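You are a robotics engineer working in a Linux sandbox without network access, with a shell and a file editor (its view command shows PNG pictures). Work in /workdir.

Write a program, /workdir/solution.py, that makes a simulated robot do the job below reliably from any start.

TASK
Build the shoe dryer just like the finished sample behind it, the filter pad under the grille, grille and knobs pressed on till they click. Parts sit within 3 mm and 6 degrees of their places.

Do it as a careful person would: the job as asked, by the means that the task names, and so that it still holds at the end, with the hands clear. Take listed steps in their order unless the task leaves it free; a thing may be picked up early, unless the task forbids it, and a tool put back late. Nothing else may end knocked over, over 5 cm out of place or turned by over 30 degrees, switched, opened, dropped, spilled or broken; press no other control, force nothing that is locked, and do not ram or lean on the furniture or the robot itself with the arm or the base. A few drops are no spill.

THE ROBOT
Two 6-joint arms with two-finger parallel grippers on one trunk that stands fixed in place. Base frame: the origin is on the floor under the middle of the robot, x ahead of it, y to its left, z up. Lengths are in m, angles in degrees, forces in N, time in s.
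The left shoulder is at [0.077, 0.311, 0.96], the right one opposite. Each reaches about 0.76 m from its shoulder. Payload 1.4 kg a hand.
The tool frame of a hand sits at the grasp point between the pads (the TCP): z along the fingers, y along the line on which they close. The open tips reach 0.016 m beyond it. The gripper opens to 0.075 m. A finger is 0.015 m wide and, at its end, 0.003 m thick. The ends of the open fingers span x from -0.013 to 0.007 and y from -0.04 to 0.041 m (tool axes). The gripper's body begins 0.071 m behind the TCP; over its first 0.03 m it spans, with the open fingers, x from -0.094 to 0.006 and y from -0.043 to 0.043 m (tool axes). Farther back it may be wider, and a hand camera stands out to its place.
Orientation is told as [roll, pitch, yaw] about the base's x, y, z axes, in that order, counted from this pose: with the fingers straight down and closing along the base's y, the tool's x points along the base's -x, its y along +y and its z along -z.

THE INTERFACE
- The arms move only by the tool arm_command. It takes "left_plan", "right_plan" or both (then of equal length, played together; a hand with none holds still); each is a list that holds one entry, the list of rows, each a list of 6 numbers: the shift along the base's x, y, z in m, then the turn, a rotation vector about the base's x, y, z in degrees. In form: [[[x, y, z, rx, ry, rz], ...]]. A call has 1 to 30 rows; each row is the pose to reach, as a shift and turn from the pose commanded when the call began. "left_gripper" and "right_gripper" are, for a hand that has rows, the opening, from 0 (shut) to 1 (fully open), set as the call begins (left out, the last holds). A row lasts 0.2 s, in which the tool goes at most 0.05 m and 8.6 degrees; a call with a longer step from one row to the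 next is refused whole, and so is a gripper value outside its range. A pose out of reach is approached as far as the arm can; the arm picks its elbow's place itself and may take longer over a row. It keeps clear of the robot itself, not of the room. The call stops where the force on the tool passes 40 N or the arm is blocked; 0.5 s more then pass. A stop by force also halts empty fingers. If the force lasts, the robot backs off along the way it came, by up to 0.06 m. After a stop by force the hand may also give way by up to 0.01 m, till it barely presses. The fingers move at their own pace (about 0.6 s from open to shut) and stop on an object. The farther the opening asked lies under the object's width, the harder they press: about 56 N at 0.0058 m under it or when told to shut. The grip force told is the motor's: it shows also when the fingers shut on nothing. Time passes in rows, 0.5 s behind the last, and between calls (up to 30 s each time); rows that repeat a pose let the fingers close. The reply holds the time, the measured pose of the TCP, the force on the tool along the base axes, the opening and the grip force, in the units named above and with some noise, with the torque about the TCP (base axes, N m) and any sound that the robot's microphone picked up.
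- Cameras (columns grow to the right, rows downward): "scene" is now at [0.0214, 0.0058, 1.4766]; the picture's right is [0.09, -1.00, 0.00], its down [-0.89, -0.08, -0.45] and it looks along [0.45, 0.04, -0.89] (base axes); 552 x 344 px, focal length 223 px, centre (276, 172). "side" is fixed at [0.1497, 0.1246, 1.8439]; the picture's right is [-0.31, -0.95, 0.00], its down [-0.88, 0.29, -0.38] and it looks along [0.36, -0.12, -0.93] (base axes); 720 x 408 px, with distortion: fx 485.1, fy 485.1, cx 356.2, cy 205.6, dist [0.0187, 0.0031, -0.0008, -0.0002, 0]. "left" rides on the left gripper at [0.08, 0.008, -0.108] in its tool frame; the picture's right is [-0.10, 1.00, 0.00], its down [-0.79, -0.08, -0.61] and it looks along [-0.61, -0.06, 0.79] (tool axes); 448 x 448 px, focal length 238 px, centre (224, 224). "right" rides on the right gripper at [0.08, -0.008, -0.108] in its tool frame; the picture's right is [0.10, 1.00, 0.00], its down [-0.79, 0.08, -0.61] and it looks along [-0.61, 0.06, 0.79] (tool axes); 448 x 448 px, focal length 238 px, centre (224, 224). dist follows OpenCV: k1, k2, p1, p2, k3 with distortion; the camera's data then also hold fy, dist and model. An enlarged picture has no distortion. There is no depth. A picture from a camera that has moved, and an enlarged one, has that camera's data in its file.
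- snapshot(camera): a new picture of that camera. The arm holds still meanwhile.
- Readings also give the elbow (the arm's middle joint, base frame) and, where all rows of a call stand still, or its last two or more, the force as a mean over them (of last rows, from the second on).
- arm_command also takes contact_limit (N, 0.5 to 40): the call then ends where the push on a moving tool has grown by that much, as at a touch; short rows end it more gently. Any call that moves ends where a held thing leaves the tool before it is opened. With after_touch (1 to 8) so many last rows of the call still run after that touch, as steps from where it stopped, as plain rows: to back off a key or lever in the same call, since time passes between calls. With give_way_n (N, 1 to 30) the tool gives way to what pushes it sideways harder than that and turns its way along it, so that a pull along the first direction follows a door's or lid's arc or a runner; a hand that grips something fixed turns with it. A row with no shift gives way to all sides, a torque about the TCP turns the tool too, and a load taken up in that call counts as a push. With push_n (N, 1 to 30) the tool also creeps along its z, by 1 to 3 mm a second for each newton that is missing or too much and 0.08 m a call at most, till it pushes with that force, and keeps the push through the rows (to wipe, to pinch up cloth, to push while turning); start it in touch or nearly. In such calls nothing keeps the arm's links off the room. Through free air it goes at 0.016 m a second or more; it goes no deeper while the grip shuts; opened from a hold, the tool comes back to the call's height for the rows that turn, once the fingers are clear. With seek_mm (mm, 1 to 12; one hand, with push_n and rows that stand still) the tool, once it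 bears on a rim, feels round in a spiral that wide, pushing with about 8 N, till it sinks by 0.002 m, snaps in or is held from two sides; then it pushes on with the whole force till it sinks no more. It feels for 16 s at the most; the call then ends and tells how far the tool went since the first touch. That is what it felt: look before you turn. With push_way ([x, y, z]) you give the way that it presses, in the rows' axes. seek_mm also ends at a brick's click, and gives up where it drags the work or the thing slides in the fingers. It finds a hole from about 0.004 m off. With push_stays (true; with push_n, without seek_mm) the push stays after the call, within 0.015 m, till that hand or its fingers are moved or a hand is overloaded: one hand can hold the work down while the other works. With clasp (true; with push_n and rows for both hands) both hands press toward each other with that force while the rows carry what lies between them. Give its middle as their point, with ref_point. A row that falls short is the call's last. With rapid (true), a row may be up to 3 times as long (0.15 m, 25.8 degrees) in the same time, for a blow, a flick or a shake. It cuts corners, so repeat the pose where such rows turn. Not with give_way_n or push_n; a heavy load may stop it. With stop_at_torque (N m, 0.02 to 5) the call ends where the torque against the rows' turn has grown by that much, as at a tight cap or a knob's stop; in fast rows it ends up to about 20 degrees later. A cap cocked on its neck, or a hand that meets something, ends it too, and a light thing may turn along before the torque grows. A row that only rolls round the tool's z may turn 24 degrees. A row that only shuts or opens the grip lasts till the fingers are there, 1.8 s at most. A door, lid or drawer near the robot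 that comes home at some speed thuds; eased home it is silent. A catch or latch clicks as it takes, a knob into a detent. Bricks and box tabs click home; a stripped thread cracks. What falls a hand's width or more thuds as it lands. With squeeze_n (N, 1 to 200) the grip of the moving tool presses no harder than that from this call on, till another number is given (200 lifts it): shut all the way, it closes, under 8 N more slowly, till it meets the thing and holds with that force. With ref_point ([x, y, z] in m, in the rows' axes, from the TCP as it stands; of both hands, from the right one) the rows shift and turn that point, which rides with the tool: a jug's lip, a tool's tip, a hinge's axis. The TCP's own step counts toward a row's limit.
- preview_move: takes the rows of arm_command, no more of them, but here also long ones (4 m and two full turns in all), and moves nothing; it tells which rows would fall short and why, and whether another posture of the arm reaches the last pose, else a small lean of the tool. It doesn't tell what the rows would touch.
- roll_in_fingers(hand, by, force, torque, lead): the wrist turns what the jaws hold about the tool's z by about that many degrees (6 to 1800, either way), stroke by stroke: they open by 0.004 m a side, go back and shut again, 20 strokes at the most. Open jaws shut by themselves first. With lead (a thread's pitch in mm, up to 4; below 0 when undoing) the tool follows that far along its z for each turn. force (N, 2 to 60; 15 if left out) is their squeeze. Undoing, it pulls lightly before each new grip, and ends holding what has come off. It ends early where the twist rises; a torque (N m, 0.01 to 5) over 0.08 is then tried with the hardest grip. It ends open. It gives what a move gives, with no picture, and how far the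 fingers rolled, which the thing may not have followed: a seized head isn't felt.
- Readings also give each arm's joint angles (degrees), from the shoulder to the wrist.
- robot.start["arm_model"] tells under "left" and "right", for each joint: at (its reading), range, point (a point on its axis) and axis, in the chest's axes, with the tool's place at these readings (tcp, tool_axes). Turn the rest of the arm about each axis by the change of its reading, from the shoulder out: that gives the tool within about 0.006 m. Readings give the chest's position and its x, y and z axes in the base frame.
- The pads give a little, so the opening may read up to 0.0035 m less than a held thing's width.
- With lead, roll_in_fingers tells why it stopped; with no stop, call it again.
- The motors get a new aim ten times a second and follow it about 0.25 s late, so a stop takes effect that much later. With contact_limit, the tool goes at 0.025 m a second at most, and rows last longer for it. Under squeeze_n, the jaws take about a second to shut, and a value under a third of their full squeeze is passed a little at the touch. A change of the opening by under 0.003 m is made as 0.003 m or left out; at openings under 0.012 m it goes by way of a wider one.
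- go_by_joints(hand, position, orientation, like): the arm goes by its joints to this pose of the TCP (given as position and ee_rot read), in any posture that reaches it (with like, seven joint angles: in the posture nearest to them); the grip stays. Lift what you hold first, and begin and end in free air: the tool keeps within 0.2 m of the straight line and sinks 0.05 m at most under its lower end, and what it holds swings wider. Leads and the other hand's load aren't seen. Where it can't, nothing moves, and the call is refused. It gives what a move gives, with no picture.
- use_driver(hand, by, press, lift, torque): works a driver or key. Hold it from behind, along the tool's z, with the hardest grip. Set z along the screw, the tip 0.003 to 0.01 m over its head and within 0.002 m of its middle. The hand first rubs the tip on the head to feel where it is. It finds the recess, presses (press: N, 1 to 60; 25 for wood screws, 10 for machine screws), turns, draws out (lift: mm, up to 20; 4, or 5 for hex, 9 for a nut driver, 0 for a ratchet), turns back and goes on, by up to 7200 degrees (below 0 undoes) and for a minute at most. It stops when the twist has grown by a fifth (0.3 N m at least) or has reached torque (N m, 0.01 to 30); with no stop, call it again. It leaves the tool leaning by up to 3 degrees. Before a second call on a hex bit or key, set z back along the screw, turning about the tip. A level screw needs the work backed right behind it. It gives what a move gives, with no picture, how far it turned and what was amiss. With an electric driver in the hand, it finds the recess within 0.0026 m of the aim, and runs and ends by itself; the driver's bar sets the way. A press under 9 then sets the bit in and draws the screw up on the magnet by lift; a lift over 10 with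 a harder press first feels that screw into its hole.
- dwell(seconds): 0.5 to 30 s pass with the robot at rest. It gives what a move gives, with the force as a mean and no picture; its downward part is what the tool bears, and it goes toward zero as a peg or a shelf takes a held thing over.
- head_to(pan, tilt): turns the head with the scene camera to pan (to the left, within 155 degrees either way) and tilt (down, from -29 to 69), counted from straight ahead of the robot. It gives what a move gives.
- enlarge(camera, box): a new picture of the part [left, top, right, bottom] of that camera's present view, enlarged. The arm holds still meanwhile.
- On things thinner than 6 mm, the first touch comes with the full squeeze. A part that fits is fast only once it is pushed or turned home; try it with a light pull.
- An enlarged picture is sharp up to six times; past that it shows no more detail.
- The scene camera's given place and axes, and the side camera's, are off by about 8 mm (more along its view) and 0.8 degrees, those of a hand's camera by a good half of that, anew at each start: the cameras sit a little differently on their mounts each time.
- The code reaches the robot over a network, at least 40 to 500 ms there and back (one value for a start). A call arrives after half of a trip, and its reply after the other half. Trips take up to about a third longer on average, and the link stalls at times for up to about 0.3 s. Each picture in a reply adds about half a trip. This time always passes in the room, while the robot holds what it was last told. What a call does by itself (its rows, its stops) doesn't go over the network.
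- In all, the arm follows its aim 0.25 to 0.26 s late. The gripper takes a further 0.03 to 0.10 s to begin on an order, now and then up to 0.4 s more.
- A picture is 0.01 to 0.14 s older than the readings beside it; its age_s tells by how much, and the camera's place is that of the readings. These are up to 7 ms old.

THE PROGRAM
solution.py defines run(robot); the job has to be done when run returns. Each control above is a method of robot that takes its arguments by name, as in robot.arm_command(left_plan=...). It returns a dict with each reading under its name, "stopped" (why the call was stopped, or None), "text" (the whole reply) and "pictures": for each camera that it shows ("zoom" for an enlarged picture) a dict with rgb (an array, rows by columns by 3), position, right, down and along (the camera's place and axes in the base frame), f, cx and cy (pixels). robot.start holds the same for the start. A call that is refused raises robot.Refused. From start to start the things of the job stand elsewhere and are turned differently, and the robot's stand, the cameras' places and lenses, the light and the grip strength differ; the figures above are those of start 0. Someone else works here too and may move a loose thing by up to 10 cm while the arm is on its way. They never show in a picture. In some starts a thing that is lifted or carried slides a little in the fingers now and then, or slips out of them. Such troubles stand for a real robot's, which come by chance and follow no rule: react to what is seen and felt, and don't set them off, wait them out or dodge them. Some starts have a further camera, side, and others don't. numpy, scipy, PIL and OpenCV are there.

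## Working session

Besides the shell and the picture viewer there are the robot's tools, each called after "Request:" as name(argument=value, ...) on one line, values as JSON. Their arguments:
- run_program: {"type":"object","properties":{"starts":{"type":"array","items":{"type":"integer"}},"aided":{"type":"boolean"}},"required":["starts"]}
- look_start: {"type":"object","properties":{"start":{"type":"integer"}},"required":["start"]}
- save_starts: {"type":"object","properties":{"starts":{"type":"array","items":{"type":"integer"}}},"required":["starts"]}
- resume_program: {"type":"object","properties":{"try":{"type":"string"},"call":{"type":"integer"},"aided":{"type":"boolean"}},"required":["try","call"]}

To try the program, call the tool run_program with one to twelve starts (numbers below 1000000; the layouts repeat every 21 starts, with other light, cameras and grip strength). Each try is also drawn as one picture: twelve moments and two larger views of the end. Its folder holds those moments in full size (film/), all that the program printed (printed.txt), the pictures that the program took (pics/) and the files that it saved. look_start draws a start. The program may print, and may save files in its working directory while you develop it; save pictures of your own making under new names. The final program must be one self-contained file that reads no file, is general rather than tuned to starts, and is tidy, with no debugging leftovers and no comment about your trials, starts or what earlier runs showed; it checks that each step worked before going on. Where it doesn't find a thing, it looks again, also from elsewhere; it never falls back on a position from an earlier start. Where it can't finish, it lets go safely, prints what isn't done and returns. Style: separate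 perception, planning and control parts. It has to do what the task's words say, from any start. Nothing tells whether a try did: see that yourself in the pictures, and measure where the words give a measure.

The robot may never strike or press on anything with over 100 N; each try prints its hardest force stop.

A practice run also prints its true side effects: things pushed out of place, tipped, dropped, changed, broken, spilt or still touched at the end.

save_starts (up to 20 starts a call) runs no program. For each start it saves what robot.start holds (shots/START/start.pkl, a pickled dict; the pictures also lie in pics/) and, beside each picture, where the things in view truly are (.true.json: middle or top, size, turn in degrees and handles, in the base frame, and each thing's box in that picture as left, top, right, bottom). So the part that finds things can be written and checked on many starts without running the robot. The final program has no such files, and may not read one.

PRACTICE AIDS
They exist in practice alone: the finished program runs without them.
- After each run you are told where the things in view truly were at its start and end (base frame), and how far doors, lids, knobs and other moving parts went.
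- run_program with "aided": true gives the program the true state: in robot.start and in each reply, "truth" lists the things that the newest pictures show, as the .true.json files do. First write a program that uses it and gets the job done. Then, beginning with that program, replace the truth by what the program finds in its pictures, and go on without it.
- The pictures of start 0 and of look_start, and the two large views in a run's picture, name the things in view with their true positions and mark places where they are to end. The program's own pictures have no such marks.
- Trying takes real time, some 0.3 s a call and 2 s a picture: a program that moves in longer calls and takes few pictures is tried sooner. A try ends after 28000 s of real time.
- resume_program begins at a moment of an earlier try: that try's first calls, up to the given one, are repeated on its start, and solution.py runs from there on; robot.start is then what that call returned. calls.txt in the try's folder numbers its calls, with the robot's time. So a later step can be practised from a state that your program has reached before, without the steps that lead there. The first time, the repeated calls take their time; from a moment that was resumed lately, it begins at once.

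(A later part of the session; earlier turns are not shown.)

```bash
cd /workdir && wc -l src/*.py && cat dev/build.sh && cat dev/ed.py && cat src/g_planning.py
```

```text
   144 src/a_geometry.py
   274 src/b_models.py
   228 src/b_robot.py
   103 src/b_scene.py
   220 src/c_edges.py
   391 src/d_finding.py
   316 src/e_eyes.py
   440 src/g_planning.py
   502 src/h_control.py
  2618 total
#!/bin/bash
# build.sh [clean]  -> /workdir/solution.py
cd /workdir
cat src/[a-z]_*.py > solution.py
[ "$1" = clean ] || cat dev/debug.py >> solution.py
[ -n "$2" ] && cat "$2" >> solution.py
python3 -c "import solution" && wc -l solution.py
def sub(f,a,b,n=1):
    f='/workdir/'+f; s=open(f).read(); assert s.count(a)>=1,(f,a); open(f,'w').write(s.replace(a,b) if n==0 else s.replace(a,b,n))
def between(f,a,b,new):
    f='/workdir/'+f; s=open(f).read(); i=s.index(a); j=s.index(b,i) if b else len(s); open(f,'w').write(s[:i]+new+s[j:])
G,M,R,S,C,D,E,P,H=('src/'+n+'.py' for n in 'a_geometry b_models b_robot b_scene c_edges d_finding e_eyes g_planning h_control'.split())
DBG='dev/debug.py'
# ======================================================================================================
# Planning
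# ======================================================================================================

PICK_GAP, RELEASE_GAP = 0.010, 0.004   # between each open finger and the part
LIFT = 0.03                            # height over the rim or the table from which a part is lowered
TIGHT, ROOMY = 0.005, 0.016            # clearances that are just enough, and comfortable
MOVE_COST = 1.0
MOST_MOVES, MOST_FAILURES = 70, 10   # in all, and for each kind of part


class Obstacles:
    """Boxes round (shape, pose, trust) triples. A well known thing may be approached closer by its trust."""

    def __init__(self, things):
        self.boxes = [(T @ shift(*(solid.min(0) + solid.max(0)) / 2), np.ptp(solid, axis=0) / 2, trust)
                      for shape, T, trust in things for solid in shape.solids]

    @classmethod
    def of(cls, scene, without=(), more=(), seated=()):
        loose = scene.loose
        parts = [(part.kind.shape, part.T, 0.003 * (part not in loose)) for part in scene.parts if part not in without]
        parts += [(shape, T, 0.003) for shape, T in seated] + [(shape, T, 0) for shape, T in scene.sample]
        rough = [(shape, T, -0.01) for shape, T in [(TRUNK, np.eye(4)), *more]]
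        return cls([(TABLE, scene.base, 0.004), (BASE, scene.base, 0.004), *parts, *rough])

    def gaps(self, spheres, far=0.06):
        """Clearance from each box (columns) of each set of spheres (rows), up to `far`."""
        middles = spheres[..., :3].mean(1)
        extents = (norm(spheres[..., :3] - middles[:, None]) + spheres[..., 3]).max(1)
        gaps = np.full((len(spheres), len(self.boxes)), far)
        for k, (T, half, trust) in enumerate(self.boxes):
            into = inv(T)
            near = np.flatnonzero(norm(np.maximum(abs(apply(into, middles)) - half, 0)) < extents + far)
            beyond = abs(apply(into, spheres[near, :, :3].reshape(-1, 3))) - half
            distance = norm(np.maximum(beyond, 0)) + np.minimum(beyond.max(1), 0)
            clearance = distance.reshape(spheres[near].shape[:2]) - spheres[near, :, 3]
            gaps[near, k] = np.minimum(clearance.min(1) + trust, far)
        return gaps


def opening_for(width, gap):
    return np.minimum(width + 2 * gap, FULL_OPENING)


def approach_of(tool):
    """The direction in which the tool comes to a part: halfway between downward and along the fingers."""
    return unit(tool[..., :3, 2] - UP)


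def backed_off(kind, T, tool):
    """The tool, withdrawn from a part at T until the fingers are well clear of it."""
    way = -approach_of(tool)
    corners = apply(T, kind.shape.corners) - (tool @ shift(z=PINCH))[..., None, :3, 3]
    length = (corners * way[..., None, :]).sum(-1).max(-1) + 0.03
    out = tool.copy()
    out[..., :3, 3] += way * length[..., None]
    return out


def grasp_costs(kind, places, models, obstacles, grasps, seating=False, useful=True):
    """How awkward it is for each arm to take or leave a part with each grasp: an array (place, arm, grasp)."""
    caution = 0.5 if grasps is kind.far_grasps else 1.0
    grasps, widths, own = grasps
    costs = np.full((len(places), len(models), len(grasps)), np.inf)
    hands = hand_spheres(opening_for(widths, RELEASE_GAP if seating else PICK_GAP))
    palms = Obstacles([(kind.shape, np.eye(4), 0.003)]).gaps(carried(grasps, hand_spheres(widths + 0.03)), ROOMY)

    # First what depends on the part's stance alone: the fingers point downward and stay above its foot.
    stances, stance = np.unique(places[:, 2, :3].round(4), axis=0, return_inverse=True)
    spheres, ups = carried(grasps, hands), np.einsum("si,gij->sgj", stances, grasps[:, :3, :3])
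    feet = (stances @ kind.shape.points.T).min(1, keepdims=True)
    above = np.array([(spheres[..., :3] @ up - spheres[..., 3]).min(1) for up in stances]) > feet - 0.012
    handy = above & (ups[..., 2] < -np.cos(76 * DEG)) & (abs(ups[..., 1]) < 0.6) & (palms.min(1) > TIGHT) & useful
    p, g = np.nonzero(handy[stance.ravel()])
    tools = (shift(z=kind.drop * seating) @ places)[p] @ grasps[g]
    keep = np.max([model.slack(model.joints(tools), caution) for model in models], axis=0) > DEG
    p, g, tools = p[keep], g[keep], tools[keep]

    gaps = obstacles.gaps(carried(tools, hands[g]), ROOMY)
    keep = gaps.min(1) > TIGHT
    p, g, tools, gaps = p[keep], g[keep], tools[keep], gaps[keep]
    lift = LIFT + (kind.entry - kind.drop) * seating
    press = 0.05 if kind.clicks and seating else 0.005
    keys = np.stack([tools, shift(z=lift) @ tools, backed_off(kind, places[p], tools), shift(z=-press) @ tools])
    slack = np.array([model.slack(model.joints(keys), caution).min(0) for model in models])
    for T in (keys[1], keys[2], (keys[0] + keys[2]) / 2):
        gaps = np.minimum(gaps, obstacles.gaps(carried(T, hands[g]), ROOMY))
    gaps = np.c_[gaps, palms[g]]
    crowding = ((1 - gaps / ROOMY) ** 2).sum(1) * 1.5
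    tilt = np.arccos(-keys[0, :, 2, 2].clip(-1, 1))
    cost = crowding + (0.5 if seating else 0.2) * (tilt / (55 * DEG)) ** 3 + own[g] / 2
    sights = np.linspace(apply(keys[2], LENS[None]), (keys[0] @ shift(z=PINCH))[:, None, :3, 3], 10, axis=1)[:, :8, 0]
    cost += 1 - obstacles.gaps(np.dstack([sights, np.zeros(sights.shape[:2])]), 0.01).min(1).clip(0) / 0.01
    if seating and kind.clicks:
        cost += (tilt / (46 * DEG)) ** 6
    for k, model in enumerate(models):
        fits = np.flatnonzero((slack[k] > DEG) & (gaps.min(1) > TIGHT))
        fits = fits[obstacles.gaps(model.link_spheres(model.joints(keys[0, fits])), ROOMY).min(1) > 2 * TIGHT]
        cramp = sum(np.maximum(1 - slack[k, fits] / (wanted * DEG), 0) ** 2 for wanted in (20, 10))
        costs[p[fits], k, g[fits]] = cost[fits] + cramp
    return costs


def table_spots(scene):
    """Places on the table among those of the loose parts, since nothing else is known of the table's extent."""
    feet = apply(inv(scene.base), np.array([middle_of(part.kind.shape, part.T) for part in scene.parts]))
    hull = ConvexHull(np.vstack([feet[:, :2], rect(0.5, 0.3, 0)[:, :2]])).equations
    grid = np.mgrid[-0.6:0.6:0.02, -0.3:0.3:0.02].reshape(2, -1).T
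    behind = (grid[:, 1] > -0.02) & (abs(grid[:, 0]) < 0.2 + grid[:, 1])
    grid = grid[((grid @ hull[:, :2].T + hull[:, 2]).max(1) < 0.005) & ~behind]
    return apply(scene.base, np.c_[grid, np.full(len(grid), -BASE_HEIGHT * MM)])


def stages(scene, part, stances, avoid, most, turns):
    """Poses at free spots of the table where a part can be left for the time being, farther from `avoid` than now."""
    spots = scene.spots
    if avoid is not None:
        spots = spots[norm((spots - avoid)[:, :2]) > max(norm((part.T[:3, 3] - avoid)[:2]) + 0.04, 0.17)]
    heights = np.array([shift(z=z) for z in (0.02, 0.07, 0.12)])
    room = Obstacles.of(scene, [part]).gaps(carried(heights, np.c_[spots, np.zeros(len(spots))]).swapaxes(0, 1), 0.12)
    room = room[:, 1:].min(1) - norm(part.kind.shape.high - part.kind.shape.middle) * 0.7
    chosen = []
    while len(chosen) < most and room.max(initial=0) > 0.025:
        chosen.append(spots[room.argmax()])
        room[norm(spots - chosen[-1]) < 0.07] = 0
    poses = [shift(*spot) @ turn @ stance for spot in chosen for turn in rot(2, turns * DEG) for stance in stances]
    return np.reshape(poses, (-1, 4, 4))


def halts_for(scene, part, avoid):
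    """Stages for a part on its way. One that has fallen may need some at which it is only half set up."""
    kind = part.kind
    if kind.is_upright(part.T):
        return stages(scene, part, kind.rests[:1], avoid, 16, np.arange(0, 360 / kind.turns, 15))
    now = kind.uprightness(part.T)
    rests = [rest for rest in kind.rests if kind.uprightness(rest) > now + 0.3 or rest is kind.rests[0]]
    halts = stages(scene, part, [*rests, kind.rest_like(part.T)], avoid, 6, np.arange(0, 360, 24))

    # A knob is so low that the hand has to stay a little above the table to turn it by a right angle.
    return shift(z=0.008 * kind.is_round) @ halts


@dataclass
class Move:
    """One arm takes a part and leaves it at `place`, which is in its seat or, without one, on the table."""
    cost: float
    part: Part = None
    arm: int = 0
    grasp: np.ndarray = None
    width: float = 0.0
    place: np.ndarray = None
    seat: Seat = None
    skewed: bool = False


def reluctance(scene, kind, tools):
    """Extra cost of tool poses like those of moves that have failed."""
    cost = np.zeros(tools.shape[:-2])
    for failed in (T for other, *ends in scene.failures if other is kind for T in ends):
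        as_slanted = tools[..., 2, :3] @ failed[2, :3] > np.cos(4 * DEG)
        alike = np.einsum("...ij,ij", tools[..., :3, :3], failed[:3, :3]) > 1 + 2 * np.cos(18 * DEG)
        cost += 0.15 * as_slanted + 0.5 * alike * (norm(tools[..., :3, 3] - failed[:3, 3]) < 0.015)
    return cost


def pick_costs(scene, models, part, obstacles, grasps):
    costs = grasp_costs(part.kind, part.T[None], models, obstacles, grasps)[0]
    return costs + reluctance(scene, part.kind, part.T @ grasps[0])


def is_remote(scene, models, part):
    """Tells whether a part is much easier to take with a far grasp than with a proper one."""
    def cost(grasps):
        return pick_costs(scene, models, part, Obstacles.of(scene, [part]), grasps).min()

    proper = cost(part.kind.grasps)
    return proper > MOVE_COST and proper > cost(part.kind.far_grasps) + MOVE_COST


def first_move(scene, models, part, seat, ignoring=(), avoid=None, skewed=False):
    """The first move of the cheapest series that takes a part to a seat or, without one, to a free spot."""
    kind, obstacles = part.kind, Obstacles.of(scene, [part, *ignoring])
    grasps = kind.far_grasps if skewed else kind.grasps
    start = pick_costs(scene, models, part, obstacles, grasps) + MOVE_COST
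    places, to_go = np.empty((0, 4, 4)), np.empty((0,) + start.shape)
    if seat:
        places = scene.base @ seat.place @ kind.twins
        to_go = grasp_costs(kind, places, models, obstacles, grasps, seating=True)
        to_go += reluctance(scene, kind, places[:, None] @ grasps[0])[:, None]
    if not np.isfinite(start).any() or (seat and not np.isfinite(to_go).any()):
        return Move(np.inf)
    seated = len(places)
    if not seat or (start + to_go).min() > start.min() + to_go.min() + MOVE_COST:
        halts, useful = halts_for(scene, part, avoid), np.isfinite(np.r_[start[None], to_go]).any((0, 1))
        if not kind.is_upright(part.T):
            useful = np.arange(len(useful)) % 2 == 0
        onward = halting = grasp_costs(kind, halts, models, obstacles, grasps, useful=useful)
        if seat:
            onward = np.full_like(halting, np.inf)
            for _ in range(3):
                held = np.concatenate([to_go, onward]).min(0)
                onward = halting + MOVE_COST + (halting + held).min((1, 2), keepdims=True)
        places, to_go = np.concatenate([places, halts]), np.concatenate([to_go, onward])
    total = start + to_go
    if not np.isfinite(total).any():
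        return Move(np.inf)
    p, arm, g = np.unravel_index(total.argmin(), total.shape)
    return Move(total.min(), part, arm, grasps[0][g], grasps[1][g], places[p], seat if p < seated else None, skewed)


def clearing_move(scene, models, part, seat=None, skewed=False, depth=2):
    """A move that takes something out of the way of a part's move."""
    def helps(removed):
        return first_move(scene, models, part, seat, ignoring=removed, skewed=skewed).part is not None

    for spot in [part.T[:3, 3]] + ([(scene.base @ seat.place)[:3, 3]] if seat else []):
        near = sorted((other for other in scene.loose if other is not part and norm(other.T[:3, 3] - spot) < 0.22),
                      key=lambda other: norm(other.T[:3, 3] - spot))
        if not (near and helps(near)):
            continue
        for other in near:
            rest = [thing for thing in near if thing is not other]
            near = rest if helps(rest) else near
        for other in near:
            move = first_move(scene, models, other, None, avoid=spot)
            if not move.part and depth > 1:
                move = clearing_move(scene, models, other, depth=depth - 1)
            if move.part:
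                return move
    return Move(np.inf)


def rescue_move(scene, models, move):
    """A move that fetches a part which the given move would wall in."""
    def cost(kind, T, obstacles, skewed):
        return grasp_costs(kind, T[None], models, obstacles, kind.far_grasps if skewed else kind.grasps).min()

    now = Obstacles.of(scene, scene.loose)
    then = Obstacles.of(scene, scene.loose, seated=[(move.part.kind.shape, move.place)])
    for part in scene.loose:
        if part is move.part or norm(part.T[:3, 3] - move.place[:3, 3]) > 0.3:
            continue
        skewed = cost(part.kind, part.T, now, False) == np.inf
        before, after = (cost(part.kind, part.T, obstacles, skewed) for obstacles in (now, then))
        if after > before + 0.6:
            rescue = first_move(scene, models, part, None, skewed=skewed)
            if rescue.part and cost(part.kind, rescue.place, then, skewed) > after - 0.3:
                continue
            rescue = rescue if rescue.part else clearing_move(scene, models, part, skewed=skewed)
            if rescue.part:
                return rescue
    return Move(np.inf)


def next_move(scene, models):
    """The next move: seats are filled in their order, as far as the parts are known and can be got at."""
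    for seat in scene.seats:
        parts = [part for part in scene.loose if part.kind is seat.kind and seat.ready]
        parts = parts if scene.failed(seat.kind) < MOST_FAILURES else []
        moves = (first_move(scene, models, part, seat) for part in parts)
        move = min(moves, key=lambda move: move.cost, default=Move(np.inf))
        for part in parts:
            move = move if move.part else clearing_move(scene, models, part, seat)
            if move.part in (None, part) and is_remote(scene, models, part):
                fetch = first_move(scene, models, part, None, skewed=True)
                move = fetch if fetch.part else move
        if move.seat:
            rescue = rescue_move(scene, models, move)
            return rescue if rescue.part else move
        if move.part:
            return move
    return None


def parked(model, outward=75, lean=-5):
    """Joint angles of an arm that is folded up and swung aside."""
    return np.array([np.clip(model.ahead / DEG + model.side * outward, -140, 140), lean, -5 - lean, 80, 0, 0]) * DEG


def hidden_by_arm(model, q, points, eye):
    things = model.things(q, FULL_OPENING)
    return np.any([hidden(apply(inv(T), points), (inv(T) @ eye)[:3, 3], shape) for shape, T in things], axis=0)


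def out_of_sight(model, points, eye, swings=(75, 95)):
    """The parked pose in which an arm hides the fewest of the points from the eye."""
    poses = [parked(model, outward, lean) for lean in (-5, 15, 30) for outward in swings]
    return min(poses, key=lambda q: hidden_by_arm(model, q, points, eye).sum())


def viewpoints(model, target, obstacles, most):
    """Joint angles, as varied as can be, from which the hand's camera sees a point from a safe distance."""
    x, y = target[:2] - shoulder_of(model.side)[:2, 3]
    for distances in ((0.24, 0.3), (0.38, 0.46)):
        stands = itertools.product(range(-60, 61, 20), (25, 40, 55), distances, (-35, 0, 35))
        cameras = [shift(*target) @ rot(2, np.arctan2(y, x) + around * DEG) @ rot(1, np.pi - slant * DEG)
                   @ shift(z=-distance) @ rot(2, (90 + roll) * DEG) @ rot(0, -12 * DEG)
                   for around, slant, distance, roll in stands]
        q = model.joints_at(np.array(cameras))
        q = q[model.slack(q) > 12 * DEG]
        spheres = np.concatenate([carried(model.tool(q), hand_spheres(FULL_OPENING)), model.link_spheres(q)], -2)
        q = q[obstacles.gaps(spheres).min(1) > 0.05]
        if len(q) >= most:
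            break
    chosen = [q[norm(q - q.mean(0)).argmin()]] if len(q) else []
    while 0 < len(chosen) < min(most, len(q)):
        chosen.append(q[norm(q[:, None] - chosen).min(1).argmax()])
    return chosen


def levelled(kind, T, level):
    """The nearest pose to T in which a part rests on a level top."""
    T = moved(T, np.r_[0, 0, 0, turn_between(T[:3, :3] @ kind.rest_like(T)[2, :3], UP)])
    return shift(z=level - kind.shape.lowest(T)) @ T


def squared(hold, grasp, skewed):
    """A part's pose in the tool's frame once the closing fingers have centred it and turned it square to them."""
    if skewed:
        return hold
    pinch = hold @ grasp @ shift(z=PINCH)
    centred = moved(pinch, np.r_[0, -pinch[1, 3], 0, turn_between(pinch[:3, 1], (0, 1, 0))])
    return centred @ inv(pinch) @ hold


def placing_costs(scene, model, kind, hold, width, places, seating=False):
    """How awkward each place is for a part that is held in this way."""
    grasp = (inv(hold)[None], np.array([width]), np.zeros(1))
    return grasp_costs(kind, places, [model], Obstacles.of(scene), grasp, seating).ravel()


def resting_place(scene, model, kind, hold, width, tool):
    """The easiest place on the table to leave a held part: at rest if possible, else just above it in any way."""
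    tilts = TOOL_DOWN @ rot(1, np.arange(-40, 61, 20) * DEG) @ hold
    for stances in (kind.rests, kind.stances(tilts[:, 2, :3], 0)):
        for lift in (0, 0.006, 0.012):
            places = shift(z=lift) @ stages(scene, Part(kind, tool @ hold), stances, None, 16, np.arange(0, 360, 15))
            costs = placing_costs(scene, model, kind, hold, width, places)
            costs += norm(places[:, :3, 3] - tool[:3, 3]) + 2 * np.array([not kind.is_upright(T) for T in places])
            if np.isfinite(costs).any():
                return places[costs.argmin()]
    return None


def lookouts(things, models, point, eye, obstacles):
    """(arm's number, joint angles) for looking at a point, best first: unhindered, and across the eye's view."""
    def merit(option):
        camera = models[option[0]].camera(option[1])[:3, 3]
        spots = point + 0.015 * directions(20)
        covered = [hidden(apply(inv(T), spots), apply(inv(T), camera[None])[0], shape) for shape, T in things]
        across_view = norm(np.cross(unit(camera - point), unit(eye - point)))
        return min(across_view, 0.6) - 2 * np.any(covered, axis=0).mean() - 2 * norm(camera - point)

    options = [(k, q) for k, model in enumerate(models) for q in viewpoints(model, point, obstacles[k], 8)]
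    return sorted(options, key=merit, reverse=True)


def laden(kind, hold, opening):
    """Spheres of a hand with a part in it."""
    skin = apply(hold, kind.shape.skin)
    return np.vstack([hand_spheres(opening), np.c_[skin, np.zeros(len(skin))]])


def high_vias(model, ends):
    """Joint angles over both ends of a way, with the hand raised, drawn back or folded in."""
    raised = [shift(z=up) @ model.tool(ends) @ shift(z=-back)
              for up in (0, 0.04, 0.09, 0.16) for back in (0, 0.05, 0.11)]
    folded = [[q[0], lean * DEG, elbow * DEG, 50 * DEG, q[4] * keep, q[5] * keep]
              for q in ends for lean, elbow in ((0, 0), (25, -35)) for keep in (0, 1)]
    vias = np.vstack([model.joints(np.concatenate(raised[1:])), folded])
    return vias[model.slack(vias) > 0]


def low_vias(model, ends):
    """Joint angles for a lattice of places along a way, from the level of its lower end upward."""
    tools = model.tool(np.linspace(*ends, 7))
    tools[:, 2, 3] = tools[[0, -1], 2, 3].min()
    aside = unit(np.cross(UP, tools[-1, :3, 3] - tools[0, :3, 3]))
    steps = itertools.product(np.linspace(-0.12, 0.12, 7), (0.004, 0.03, 0.06, 0.09, 0.13, 0.17, 0.21))
    vias = model.joints(np.concatenate([shift(*out * aside) @ shift(z=up) @ tools for out, up in steps]))
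    return vias[model.slack(vias) > 3 * DEG]


def legs(model, nodes, main, peril):
    """Tables of the lengths and costs of the legs among the first `main` nodes, and between all that lie close."""
    tips = model.tool(nodes)[:, :3, 3]
    linked = (norm(tips[:, None] - tips) < 0.13) & (abs(nodes[:, None] - nodes).max(-1) < 70 * DEG)
    linked[:main, :main] = True
    a, b = np.nonzero(np.triu(linked, 1))
    tools = model.tool(np.linspace(nodes[a], nodes[b], 5))
    steps = norm(np.diff(tools[..., :3, 3], axis=0)) + 0.025 * abs(nodes[a] - nodes[b]).max(-1)
    weights = 1 + (peril(tools[1:]) + peril(tools[:-1])) / 2 if peril else 1
    lengths, costs = np.full((2, len(nodes), len(nodes)), np.inf)
    lengths[a, b] = lengths[b, a] = steps.sum(0)
    costs[a, b] = costs[b, a] = (steps * weights).sum(0) + 0.04
    return lengths, costs


def route(model, start, goal, body, obstacles, peril=None, margins=(0.03, 0.018, 0.009, 0.002)):
    """Joint angles to pass through from start to goal. `body` is spheres in the tool's frame.

    With a load, `peril` tells for poses of the tool how bad it would be to lose it there.
    """
    def clearance(q):
        spheres = np.concatenate([carried(model.tool(q), body), model.link_spheres(q)], -2)
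        return obstacles.gaps(spheres).min(1)

    def is_clear(q, margin):
        away = norm(model.tool(q)[:, None, :3, 3] - model.tool(ends)[:, :3, 3])
        return clearance(q) >= np.minimum(margin, (at_ends - 0.001 + 8 * margin * away).min(1))

    ends = np.array([start, goal])
    at_ends = clearance(ends)
    if at_ends[1] < -0.002:
        return None
    nodes = main = np.vstack([ends, high_vias(model, ends)])
    lattice = low_vias(model, ends) if peril else ()
    if len(lattice):
        nodes = np.vstack([main, lattice[is_clear(lattice, margins[0])]])
    lengths, costs = legs(model, nodes, len(main), peril)
    for margin in margins:
        left, checked = costs.copy(), set()
        while True:
            _, before = dijkstra(left, indices=0, return_predecessors=True)
            if before[1] < 0:
                break
            path = [1]
            while path[0] != 0:
                path.insert(0, before[path[0]])
            for a, b in set(zip(path, path[1:])) - checked:
                if not is_clear(np.linspace(nodes[a], nodes[b], int(lengths[a, b] / 0.008) + 2), margin).all():
                    left[a, b] = np.inf
                    break
                checked.add((a, b))
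            else:
                return nodes[path]
    return None
```

```bash
cd /workdir && cat dev/t84.py && cat src/d_finding.py
```

```text
from t80 import *
D=pickle.load(open('grille_set.pkl','rb'))
def grid(z,eye):
    x,y=np.mgrid[-33:33.1:1,-18:18.1:1.5].reshape(2,-1)
    slot=(abs(x)<29)&(abs(y)<14.9); dx=abs((x+4)%8-4)
    gap=(abs(x)<28.1)&(abs(y)<13.9)&(dx>1.9); mat=(abs(x)>29.9)|(abs(y)>15.9)|(dx<.5)
    P=np.c_[x,y,x*0+z]; up=P+(eye-P)*((11.8-z)/(eye[2]-z))
    vis=(abs(up[:,0])<33.5)&(abs(up[:,1])<19.4)
    return P,gap&vis,mat&vis
def r2(v,T,z):
    P,g,m=grid(z,(inv(T)@v.T)[:3,3]/MM); c=np.log(lookup(v.image,v.pixels(P*MM,T)[None])[0]+15)
    if g.sum()<10: return 0
    d=c[g].mean(0)-c[m].mean(0); return (d@d)/(d@d+2*(c[g].var(0).sum()+c[m].var(0).sum()))
def pairs(v,T,z):
    eye=(inv(T)@v.T)[:3,3]/MM
    def col(P):
        up=P+(eye-P)*((11.8-z)/(eye[2]-z)); vis=(abs(up[:,0])<33.5)&(abs(up[:,1])<19.4)
        return np.log(lookup(v.image,v.pixels(P*MM,T)[None])[0]+15),vis
    x,y=np.mgrid[-24:25:8,-18:18.1:1.5].reshape(2,-1);P=np.c_[x,y,x*0+z]
    (a,va),(b,vb),(c,vc)=col(P),col(P+[3,0,0]),col(P-[3,0,0])
    d=a-(b+c)/2; ok=va&vb&vc; inside=abs(y)<14; out=abs(y)>16
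    return norm(d[ok&inside].mean(0)) - (norm(d[ok&out]).mean() if (ok&out).any() else 0)
def lines(v,T,z,k=2.5):
    # share of the gradient energy that lies on the predicted edges
    eye=(inv(T)@v.T)[:3,3]/MM
    x,y=np.meshgrid(np.arange(-34,34.01,1/k),np.arange(-20,20.01,1/k));P=np.stack([x,y,x*0+z],-1)
    up=P+(eye-P)*((11.8-z)/(eye[2]-z)); vis=(abs(up[...,0])<33)&(abs(up[...,1])<19)
    im=np.log(lookup(v.image,v.pixels(P*MM,T))+15)
    gx=norm(cv2.Sobel(im,-1,1,0));
    t=np.exp(-.5*((abs((x+4)%8-4)-1.1)/.7)**2)*(abs(x)<27)+np.exp(-.5*((abs(x)-29.1)/.7)**2); t=t*(abs(y)<14.9)
    return np.corrcoef(gx[vis],t[vis])[0,1] if vis.sum()>50 else 0
def old(v,T,z):
    s=slats(1,z); b=lambda P:np.log(lookup(v.image,v.pixels(P*MM,T)[None]).sum(-1)+15).mean()
    return b(s[1])-b(s[2])
if __name__=='__main__':
  V=[(n,up,View(rgb,f,c,C),T) for n,up,rgb,f,c,C,T in D]
  for m in (old,r2,pairs,lines):
    e=np.array([m(v,T,11.3)-m(v,T,3) for n,up,v,T in V]);up=np.array([d[1] for d in V]);h=np.array(['h' in d[0] for d in V])
    print(m.__name__)
    for nm,s in (('up hand',up&~h),('up head',up&h),('down hand',~up&~h),('down head',~up&h)):
        print('  ',nm,s.sum(),np.percentile(e[s],[0,10,50,90,100]).round(2).tolist(),'wrong',[V[i][0] for i in np.flatnonzero(s&((e>0)!=up))][:12])
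# ======================================================================================================
# Perception: finding things
# ======================================================================================================


def middle_of(shape, T):
    return T[:3, :3] @ shape.middle + T[:3, 3]


def edge_layers(view):
    """Eight maps of how clear an edge of each direction is, smeared so that a near miss still counts."""
    dx, dy = cv2.Sobel(view.image, -1, 1, 0) / 8, cv2.Sobel(view.image, -1, 0, 1) / 8
    xx, xy, yy = (dx * dx).sum(2), (dx * dy).sum(2), (dy * dy).sum(2)
    size = np.sqrt(xx + yy) * 14 / np.sqrt(norm(view.image) + 60)
    clear, angle = size / (size + 10), 0.5 * np.arctan2(2 * xy, xx - yy)
    layers = [grown(clear * np.cos(angle - k * np.pi / 8) ** 8, 1) for k in range(8)]
    return [np.where(view.shown, cv2.GaussianBlur(layer, (0, 0), 0.9), 0.25) for layer in layers]


def scan(kind, poses, view, reach, others=(), level=True, best=3):
    """Slides each pose by up to `reach` across the view and returns the likeliest results.

    With `level` the poses keep their height, else their distance from the camera.
    """
    shape, eye = kind.shape, view.T[:3, 3]
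    middles = np.array([middle_of(shape, T) for T in poses])
    middle = middles.mean(0)
    distance, pixel = norm(middle - eye), np.clip(shape.radius / 32, 0.7 * MM, 2 * MM)
    radius = shape.radius * distance / max(distance - shape.radius, distance / 2) + 6 * pixel
    radius += norm(np.cross(middles - middle, unit(middle - eye))).max()
    window = view.facing(middle, radius + reach, int(2 * (radius + reach) / pixel))
    span = int(reach / pixel) + 1
    colour = np.where(window.shown, likeness(window, kind.colour), 0.4)
    layers = np.pad(np.array(edge_layers(window) + [colour], np.float32), ((0, 0), (span, span), (span, span)), "edge")
    slid = np.lib.stride_tricks.sliding_window_view(layers, (2 * span + 1,) * 2, axis=(1, 2))

    def mean(layer, pixels):
        x, y = np.clip(pixels.round().astype(int), 0, window.size - 1).T
        return slid[layer, y, x].mean(0) if len(x) else 0

    results = []
    for T, here in zip(poses, middles):
        seen = edge_points(shape, T, window, others, gap=4, most=150)
        if len(seen.points) < 8:
            continue
        rim, outward = seen.pixels[seen.outline], seen.normals[seen.outline]
        direction = np.round(np.arctan2(seen.normals[:, 1], seen.normals[:, 0]) * 8 / np.pi).astype(int) % 8
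        score = mean(direction, seen.pixels) + 0.5 * mean(8, rim - 3 * outward) - 0.35 * mean(8, rim + 3 * outward)
        y, x = np.unravel_index(score.argmax(), score.shape)
        pixels = window.pixels(here[None]) + [x - span, y - span]
        there = window.on_level(pixels, here[2]) if level else eye + unit(window.rays(pixels)) * norm(here - eye)
        results.append((score.max(), shift(*there[0] - here) @ T))
    return [T for _, T in sorted(results, key=lambda result: -result[0])[:best]]


def bare_pixels(shape, T, view, others):
    """Masks of a shape's silhouette, and of what the other things leave visible of it."""
    own = silhouette(view, [(shape, T)])
    nearer = [(s, X) for s, X in others if hidden(apply(inv(X) @ T, shape.skin), (inv(X) @ view.T)[:3, 3], s).any()]
    bare = own & view.shown & ~grown(silhouette(view, [thing for thing in nearer if thing[0] is not BASE]), 1)
    for _, X in (thing for thing in nearer if thing[0] is BASE):
        above = apply(inv(X) @ T, shape.points)
        if abs(above[:, :2].mean(0) / BASE.high[:2]).max() < 1:
            above[:, 2] = np.maximum(above[:, 2], -0.003)
            bare &= cv2.fillConvexPoly(np.zeros_like(own), cv2.convexHull(view.pixels(above, X).astype(np.int32)), 1)
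        else:
            bare &= ~silhouette(view, [(BASE, X)])
    return own, bare


def window_on(shape, T, view):
    return view.facing(middle_of(shape, T), 1.25 * shape.radius + 5 * MM, 128)


def visible_share(shape, T, view, others):
    own, bare = bare_pixels(shape, T, window_on(shape, T, view), others)
    return bare.sum() / max(own.sum(), 1)


def colour_agreement(kind, T, view, others=()):
    """From 0 to 1: the part's colour should fill its silhouette and end at its outline."""
    window = window_on(kind.shape, T, view)
    own, bare = bare_pixels(kind.shape, T, window, others)
    inside, ring = (grown(own, -2) & bare) > 0, grown(own, 6) & ~grown(own, 2)
    around = (ring & window.shown & ~grown(silhouette(window, others), 1)) > 0
    colour = likeness(window, kind.colour)
    if inside.sum() <= 0.12 * own.sum():
        return 0.0
    return float(colour[inside].mean() * (1 - colour[around].sum() / max(around.sum(), ring.sum() / 2, 1)))


@dataclass
class Finding:
    kind: Kind
    T: np.ndarray
    score: float = 0.0
    fit: Fit = None


def own_axes(T, sigma):
    """Covariance in the frame T of errors whose standard deviations are given along the outer frame's axes."""
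    turn = np.kron(np.eye(2), T[:3, :3])
    return turn.T @ np.diag(sigma ** 2) @ turn


def reaches_for(view, T, slack):
    """How far to look for edges, round by round, when they may be off by the length `slack`."""
    pixels = slack * view.f / norm(T[:3, 3] - view.T[:3, 3])
    return [r for r in (20, 14, 9, 6) if r < pixels] + [4, 3, 2, 1.5]


def locate(kind, poses, view, reach, sigma, others=(), level=True, best=3):
    """The pose that the view bears out best, starting from rough poses; sigma is along the world's axes."""
    found = Finding(kind, poses[0])
    starts = scan(kind, poses, view, reach, others, level, best)
    if kind is SHOE and level and len(poses) > 1:
        starts += [T @ SHOE_REVERSED for T in starts[:1] if SHOE.is_upright(T)]
    for T in [*starts, poses[0]]:
        reaches = reaches_for(view, T, max(4 * MM, kind.shape.radius / 12))
        fit = fit_shape(kind.shape, T, own_axes(T, sigma), [view], others, kind.colour, reaches=reaches)
        score = (fit.quality + colour_agreement(kind, fit.T, view, others)) / 2
        if score > found.score:
            found = Finding(kind, fit.T, score, fit)
    return found


def resting_poses(kind, rest, pixel, level, view):
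    """A part lying in one way on a level top, seen at a pixel, in all its directions."""
    height = level + middle_of(kind.shape, rest)[2]
    x, y, _ = view.on_level([pixel], height)[0]
    same = np.sum((rest @ kind.twins @ inv(rest))[:, 2, 2] > 0.99)
    return shift(x, y, level) @ rot(2, np.arange(0, 360 / same - 1, 15) * DEG) @ rest


def seeds(view, colour, free, scale, most):
    """The middles of the patches of a colour within the mask `free`, which the caller may shrink meanwhile.

    Patches that stand alone come before those that belong to a wide area of the colour.
    """
    taken, alone = np.zeros_like(free), 1 - 0.6 * cv2.blur(likeness(view, colour), (9 * scale,) * 2)
    for _ in range(most):
        density = cv2.blur(likeness(view, colour) * (free & ~taken), (scale, scale))
        _, peak, _, pixel = cv2.minMaxLoc(cv2.blur(density, (scale, scale)) * alone)
        if peak < 0.22:
            return
        cv2.circle(taken, pixel, int(1.3 * scale), 1, -1)
        yield pixel


def level_mask(view, T, w, d, z, x=0, y=0):
    """Mask of a level rectangle, given in mm in the frame T."""
    corners = apply(T, rect(w, d, z, x, y) * MM)
    outline = np.concatenate([np.linspace(a, b, 20) for a, b in zip(corners, np.roll(corners, 1, axis=0))])
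    outline = outline[apply(inv(view.T), outline)[:, 2] > 0.03]
    mask = np.zeros_like(view.shown)
    if len(outline):
        cv2.fillConvexPoly(mask, cv2.convexHull(view.pixels(outline).astype(np.int32)), 1)
    return mask & view.shown


def pixel_scale(view, length, level):
    return max(int(length * view.f / norm(view.on_level([view.size / 2], level)[0] - view.T[:3, 3])), 2)


LIKELY = 0.55   # the score from which a finding is taken for real
ON_A_TOP = spread([6, 6, 1], [0.5, 0.5, 10])
USUAL_HEIGHT = 0.78   # of the base's top on a work bench; the search starts there


def find_base(view, others):
    """The empty base: a white box with six dark openings, with its front toward the robot."""
    best = Finding(DRYER_BASE, None)
    free = level_mask(view, np.eye(4), 2000, 2000, USUAL_HEIGHT / MM) & ~silhouette(view, others)
    for pixel in seeds(view, "white", free, pixel_scale(view, 0.07, USUAL_HEIGHT), 40):
        for level in USUAL_HEIGHT + np.array([0, -0.07, 0.07]):
            x, y, _ = view.on_level([pixel], level)[0]
            if np.hypot(x, y) < 0.95 and best.score < 0.7:
                poses = shift(x, y, level) @ rot(2, np.arctan2(y, x) + np.arange(-138, -40, 8) * DEG)
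                finding = locate(DRYER_BASE, poses, view, 0.1, spread(40, [1.5, 1.5, 6]), others, best=2)
                best = max(best, finding, key=lambda f: f.score)
    return best


def find_sample(view, base, others):
    """The sample's base, on a plinth behind the empty one. Its front may lie in shade, so its edges count most."""
    best = Finding(SAMPLE_BASE, None)
    free = level_mask(view, base, 900, 450, 50, y=350) & ~silhouette(view, [*others, (BASE, base)])
    for pixel in seeds(view, "white", free, pixel_scale(view, 0.04, base[2, 3]), 12):
        for level in base[2, 3] + np.arange(0.02, 0.11, 0.02) if best.score < 0.75 else ():
            poses = pose(base[:3, :3], view.on_level([pixel], level)[0]) @ rot(2, np.array([0, -5, 5]) * DEG)
            finding = locate(SAMPLE_BASE, poses, view, 0.12, spread(20, [0.3, 0.3, 4]), others, best=1)
            finding.score = (finding.score + finding.fit.quality) / 2 if finding.fit else 0
            best = max(best, finding, key=lambda f: f.score)
    return best


def read_sample(view, sample, others):
    """The seats that the sample shows filled, in the order to fill them: low and front before high and back."""

    def seat(kind, spot, height, under=None, turn=0):
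        return Seat(kind, shift(*np.r_[spot, height] * MM) @ rot(2, turn * DEG), under)

    def likelihood(seats):
        total = 0
        for one in seats:
            around = [*others, (BASE, sample)] + [(s.kind.shape, sample @ s.place) for s in seats if s is not one]
            total += locate(one.kind, [sample @ one.place], view, 2 * MM, spread(1.5, 0.5), around, best=1).score
        return total

    def columns(spot):
        for duct in DUCTS:
            below, height = seat(duct, spot, -SOCKET_DEPTH), duct.shape.high[2] / MM - SOCKET_DEPTH - SPIGOT
            for nozzle, turn in ((MITTEN, 0), (SHOE, 0), (SHOE, 180)):
                yield [below, seat(nozzle, spot, height, below, turn)]

    pad = seat(PAD, WELL, -SOCKET_DEPTH)
    knobs = max(([seat(kind, pin, 1) for kind, pin in zip(order, PINS)]
                 for order in itertools.permutations((HEAT_KNOB, TIMER_KNOB))), key=likelihood)
    uprights = [max(columns(spot), key=likelihood) for spot in DUCT_SOCKETS]
    seats = [pad, seat(GRILLE, WELL, 0, pad), *knobs, seat(CEDAR, SLOT, -SOCKET_DEPTH)]
    for duct in (SHORT_DUCT, LONG_DUCT):
        seats += [column[k] for k in (0, 1) for column in uprights if column[0].kind is duct]
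    return seats


def part_at(kind, pixel, view, base, others, any_way):
    """The part that explains a pixel best: standing on the table or, with `any_way`, also fallen or on the base."""
    table, best = base[2, 3] - BASE_HEIGHT * MM, Finding(kind, None)
    levels = (table, base[2, 3]) if any_way and silhouette(view, [(BASE, base)])[pixel[::-1]] else (table,)
    for rest, level in itertools.product(kind.rests if any_way else kind.rests[:1], levels):
        poses = resting_poses(kind, rest, pixel, level, view)
        finding = locate(kind, poses, view, kind.shape.radius * 0.8 + 5 * MM, ON_A_TOP, others)
        over_base = is_over(base, middle_of(kind.shape, finding.T))
        too_far = min(norm(finding.T[:2, 3] - shoulder_of(side)[:2, 3]) for side in SIDES.values()) > 0.85
        finding.score -= 0.08 * (rest is not kind.rests[0]) + 0.1 * over_base
        finding.score -= too_far or over_base == (level == table)
        if finding.score > best.score and grown(silhouette(view, [(kind.shape, finding.T)]), 3)[pixel[::-1]]:
            best = finding
        if best.score > 0.85:
            break
    return best


def shared_out(options, view):
    """The best choice of findings, at most one from each row and column, of which none hides another."""
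    while True:
        pairs = linear_sum_assignment([[min(LIKELY - f.score, 0) for f in row] for row in options])
        chosen = [options[i][j] for i, j in zip(*pairs) if options[i][j].score > LIKELY]
        rivals = [(f, g) for f, g in itertools.permutations(chosen, 2)
                  if visible_share(f.kind.shape, f.T, view, [(g.kind.shape, g.T)]) < 0.2]
        if not rivals:
            return chosen
        min(rivals[0], key=lambda f: f.score).score = 0


def find_parts(view, wanted, free, base, known, any_way):
    """Finds parts of the wanted kinds where the mask `free` allows. `known` holds (shape, pose) pairs."""
    found, free, scale = [], free.copy(), pixel_scale(view, 0.014, base[2, 3] - BASE_HEIGHT * MM)
    for colour in COLOURS:
        kinds, options, chosen = [kind for kind in wanted if kind.colour == colour], [], []
        for pixel in seeds(view, colour, free, scale, 3 * len(kinds) + 10 if kinds else 0):
            others = known + [(f.kind.shape, f.T) for f in found + chosen]
            findings = {kind: part_at(kind, pixel, view, base, others, any_way) for kind in set(kinds)}
            best = max(findings.values(), key=lambda f: f.score)
            if best.score > LIKELY:
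                free &= ~grown(silhouette(view, [(best.kind.shape, best.T)]), 2)
                options.append([findings[kind] for kind in kinds])
                chosen = shared_out(options, view)
            if sum(f.score > 0.78 for f in chosen) == len(kinds):
                break
        found += chosen
    return found


def changes(before, view):
    """Mask of where a view differs from an earlier one that was taken in the same direction."""
    onto = np.c_[np.eye(2), view.centre - before.centre]
    image = cv2.warpAffine(before.image, onto, view.size, dst=view.image.copy(), borderMode=cv2.BORDER_TRANSPARENT)
    return (norm(view.image - image) > 35).astype(np.uint8)


def largest_patch(view, colour, free):
    """The middle of the largest patch of a colour within the mask `free`; None if there are only specks."""
    mask = grown(grown((likeness(view, colour) > 0.4).astype(np.uint8) & free, -1), 3)
    _, _, stats, middles = cv2.connectedComponentsWithStats(mask)
    areas = stats[1:, cv2.CC_STAT_AREA]
    return middles[1 + areas.argmax()] if areas.max(initial=0) > 150 else None


def right_way_up(kind, T, views, others):
    """T, or T turned over if the light and dark spots on the part's faces speak for that."""
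    def brightness(view, spots, T):
        return np.log(lookup(view.image, view.pixels(spots * MM, T)[None]).sum(-1) + 15).mean()

    def evidence(view, T):
        return sum(brightness(view, light, T) - brightness(view, dark, T) + head_start
                   for side, light, dark, head_start in kind.faces
                   if side * unit((inv(T) @ view.T)[:3, 3] - kind.shape.middle)[2] > 0.3)

    findings = [(view, locate(kind, [T], view, 0.005, spread(2, 0.7), others, best=1)) for view in views]
    doubt = sum(f.score ** 2 * (evidence(view, f.T @ kind.flip) - evidence(view, f.T)) for view, f in findings)
    return T @ kind.flip if doubt > 0 else T


def stuck_poses(kind, T):
    """Ways in which a part may have stuck on its way into the seated pose T."""
    tilts = [np.eye(4)] + [rot(axis, angle * DEG) for axis in (0, 1) for angle in (-20, -10, 10, 20)]
    return [shift(z=share * kind.entry) @ T @ tilt for share in (0.3, 0.65, 1) for tilt in tilts]


def clashes(shape, T, others):
    points = np.vstack([shape.points, shape.ends.mean(1)])
    return any(other.encloses(apply(inv(X) @ T, points), 0.004).any() for other, X in others)


def identify(kind, hunches, above, near, base, others):
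    """However a part lies near the first hunch: what the view from above suggests is tested in the near view."""
    shape, table = kind.shape, base[2, 3] - BASE_HEIGHT * MM
    pixel, reach = above.pixels(middle_of(shape, hunches[0])[None])[0], 0.8 * shape.radius + 5 * MM

    def tested(T, sigma, levels, handicap):
        ray = middle_of(shape, T) - above.T[:3, 3]
        poses = [shift(*ray * (level - shape.lowest(T)) / ray[2]) @ T for level in levels]
        T = locate(kind, poses, near, 0.008, sigma, others, level=len(levels) == 1, best=1).T
        T = fit_shape(shape, T, own_axes(T, sigma), [near, above], others, kind.colour, reaches=(6, 4, 3)).T
        findings = [locate(kind, [T], view, 0.003, spread(1.5, 0.7), others, best=1) for view in (near, above)]
        low, high = sorted(finding.score for finding in findings)
        handicap += 0.25 * clashes(shape, findings[0].T, [(TABLE, base), *others])
        return Finding(kind, findings[0].T, 0.4 * low + 0.6 * high - handicap)

    starts = [hunches[0], *scan(kind, hunches, above, 0.012, others)]
    found = [tested(T, spread(3, 4), [shape.lowest(T)], 0.04) for T in starts]
    for level, rest in itertools.product((table, base[2, 3]), kind.rests):
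        poses = resting_poses(kind, rest, pixel, level, above)
        if level == table or is_over(base, middle_of(shape, poses[0]), 0.02):
            T = locate(kind, poses, above, reach, ON_A_TOP, others).T
            found.append(tested(T, ON_A_TOP, [level], 0.03 * (rest is not kind.rests[0])))
    if max(finding.score for finding in found) < 0.82:
        poses = np.concatenate([resting_poses(kind, lean, pixel, table + 0.02, above) for lean in kind.leans])
        for T in scan(kind, poses, above, reach, others, best=14):
            T = locate(kind, [T], above, 0.003, spread([12, 12, 20], 7), others, best=1).T
            found.append(tested(T, spread(5, 7), table + np.arange(0, 0.075, 0.007), 0.06))
    best = max(found, key=lambda finding: finding.score)
    return Finding(kind, right_way_up(kind, best.T, [near, above], others), best.score)


def best_fit(kind, guesses, covariance, views, others, slack):
    """The best of the fits from each guess, as seen in the first view."""
    best = Finding(kind, guesses[0])
    for T in guesses:
        fit = fit_shape(kind.shape, T, covariance, views, others, kind.colour, reaches=reaches_for(views[0], T, slack))
        score = 0.7 * fit.quality + 0.3 * colour_agreement(kind, fit.T, views[0], others)
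        best = max(best, Finding(kind, fit.T, score, fit), key=lambda f: f.score)
    return best


def find_held(kind, tool, hold, views, others, turns=(0,)):
    """A part in the fingers. It may have slid between them, or turned upright by one of `turns` (degrees)."""
    def doubt(slide, swing):
        lever = adjoint(inv(hold) @ shift(z=PINCH))
        return lever @ np.diag(spread([slide, 1, slide], [0.8, swing, 0.8 + 5 * askew]) ** 2) @ lever.T

    def merit(finding):
        """The farther a finding lies from the believed hold, the better it has to fit."""
        way = norm(apply(finding.T, kind.shape.corners) - apply(near.T, kind.shape.corners)).mean()
        swing = difference(near.T, finding.T)[3:] @ tool[:3, 1]
        return finding.score - 0.06 * (finding is not near) - min(way / 0.13, 0.12) - min(swing ** 2 / 0.27, 0.1)

    T, pinch, askew = tool @ hold, tool @ shift(z=PINCH), len(turns) > 1
    best = near = best_fit(kind, [T], doubt(2, 2), views, others, 0.003)
    if near.score < 0.75 or askew:
        swung = [moved(pinch, np.r_[0, 0, 0, 0, 0, turn * DEG]) @ rot(1, swing * DEG) @ inv(pinch) @ T
                 for turn in turns for swing in range(-28, 29, 7)]
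        starts = scan(kind, swung, views[0], 0.014, others, level=False, best=9)
        if not askew:
            starts = [shift(*-(inv(tool) @ X @ inv(T) @ pinch)[1, 3] * tool[:3, 1]) @ X for X in starts]
        wide = doubt(5, 6) + np.diag(spread(0, 3 * askew) ** 2)
        best = max([near] + [best_fit(kind, [X], wide, views, others, 0.004) for X in starts], key=merit)
    return best if best.score > 0.45 else None


def find_standing(kind, T, views, others):
    """A part that should be seated at T, but may have stuck on the way or tilted."""
    best = best_fit(kind, [T], spread(1.2, 1.5), views, others, 0.003)
    if best.score < 0.75:
        starts = scan(kind, stuck_poses(kind, T), views[0], 0.008, others)
        wide = best_fit(kind, starts or [T], spread(3, 5), views, others, 0.004)
        best = wide if wide.score > best.score + 0.1 else best
    return best if best.score > 0.45 else None
```

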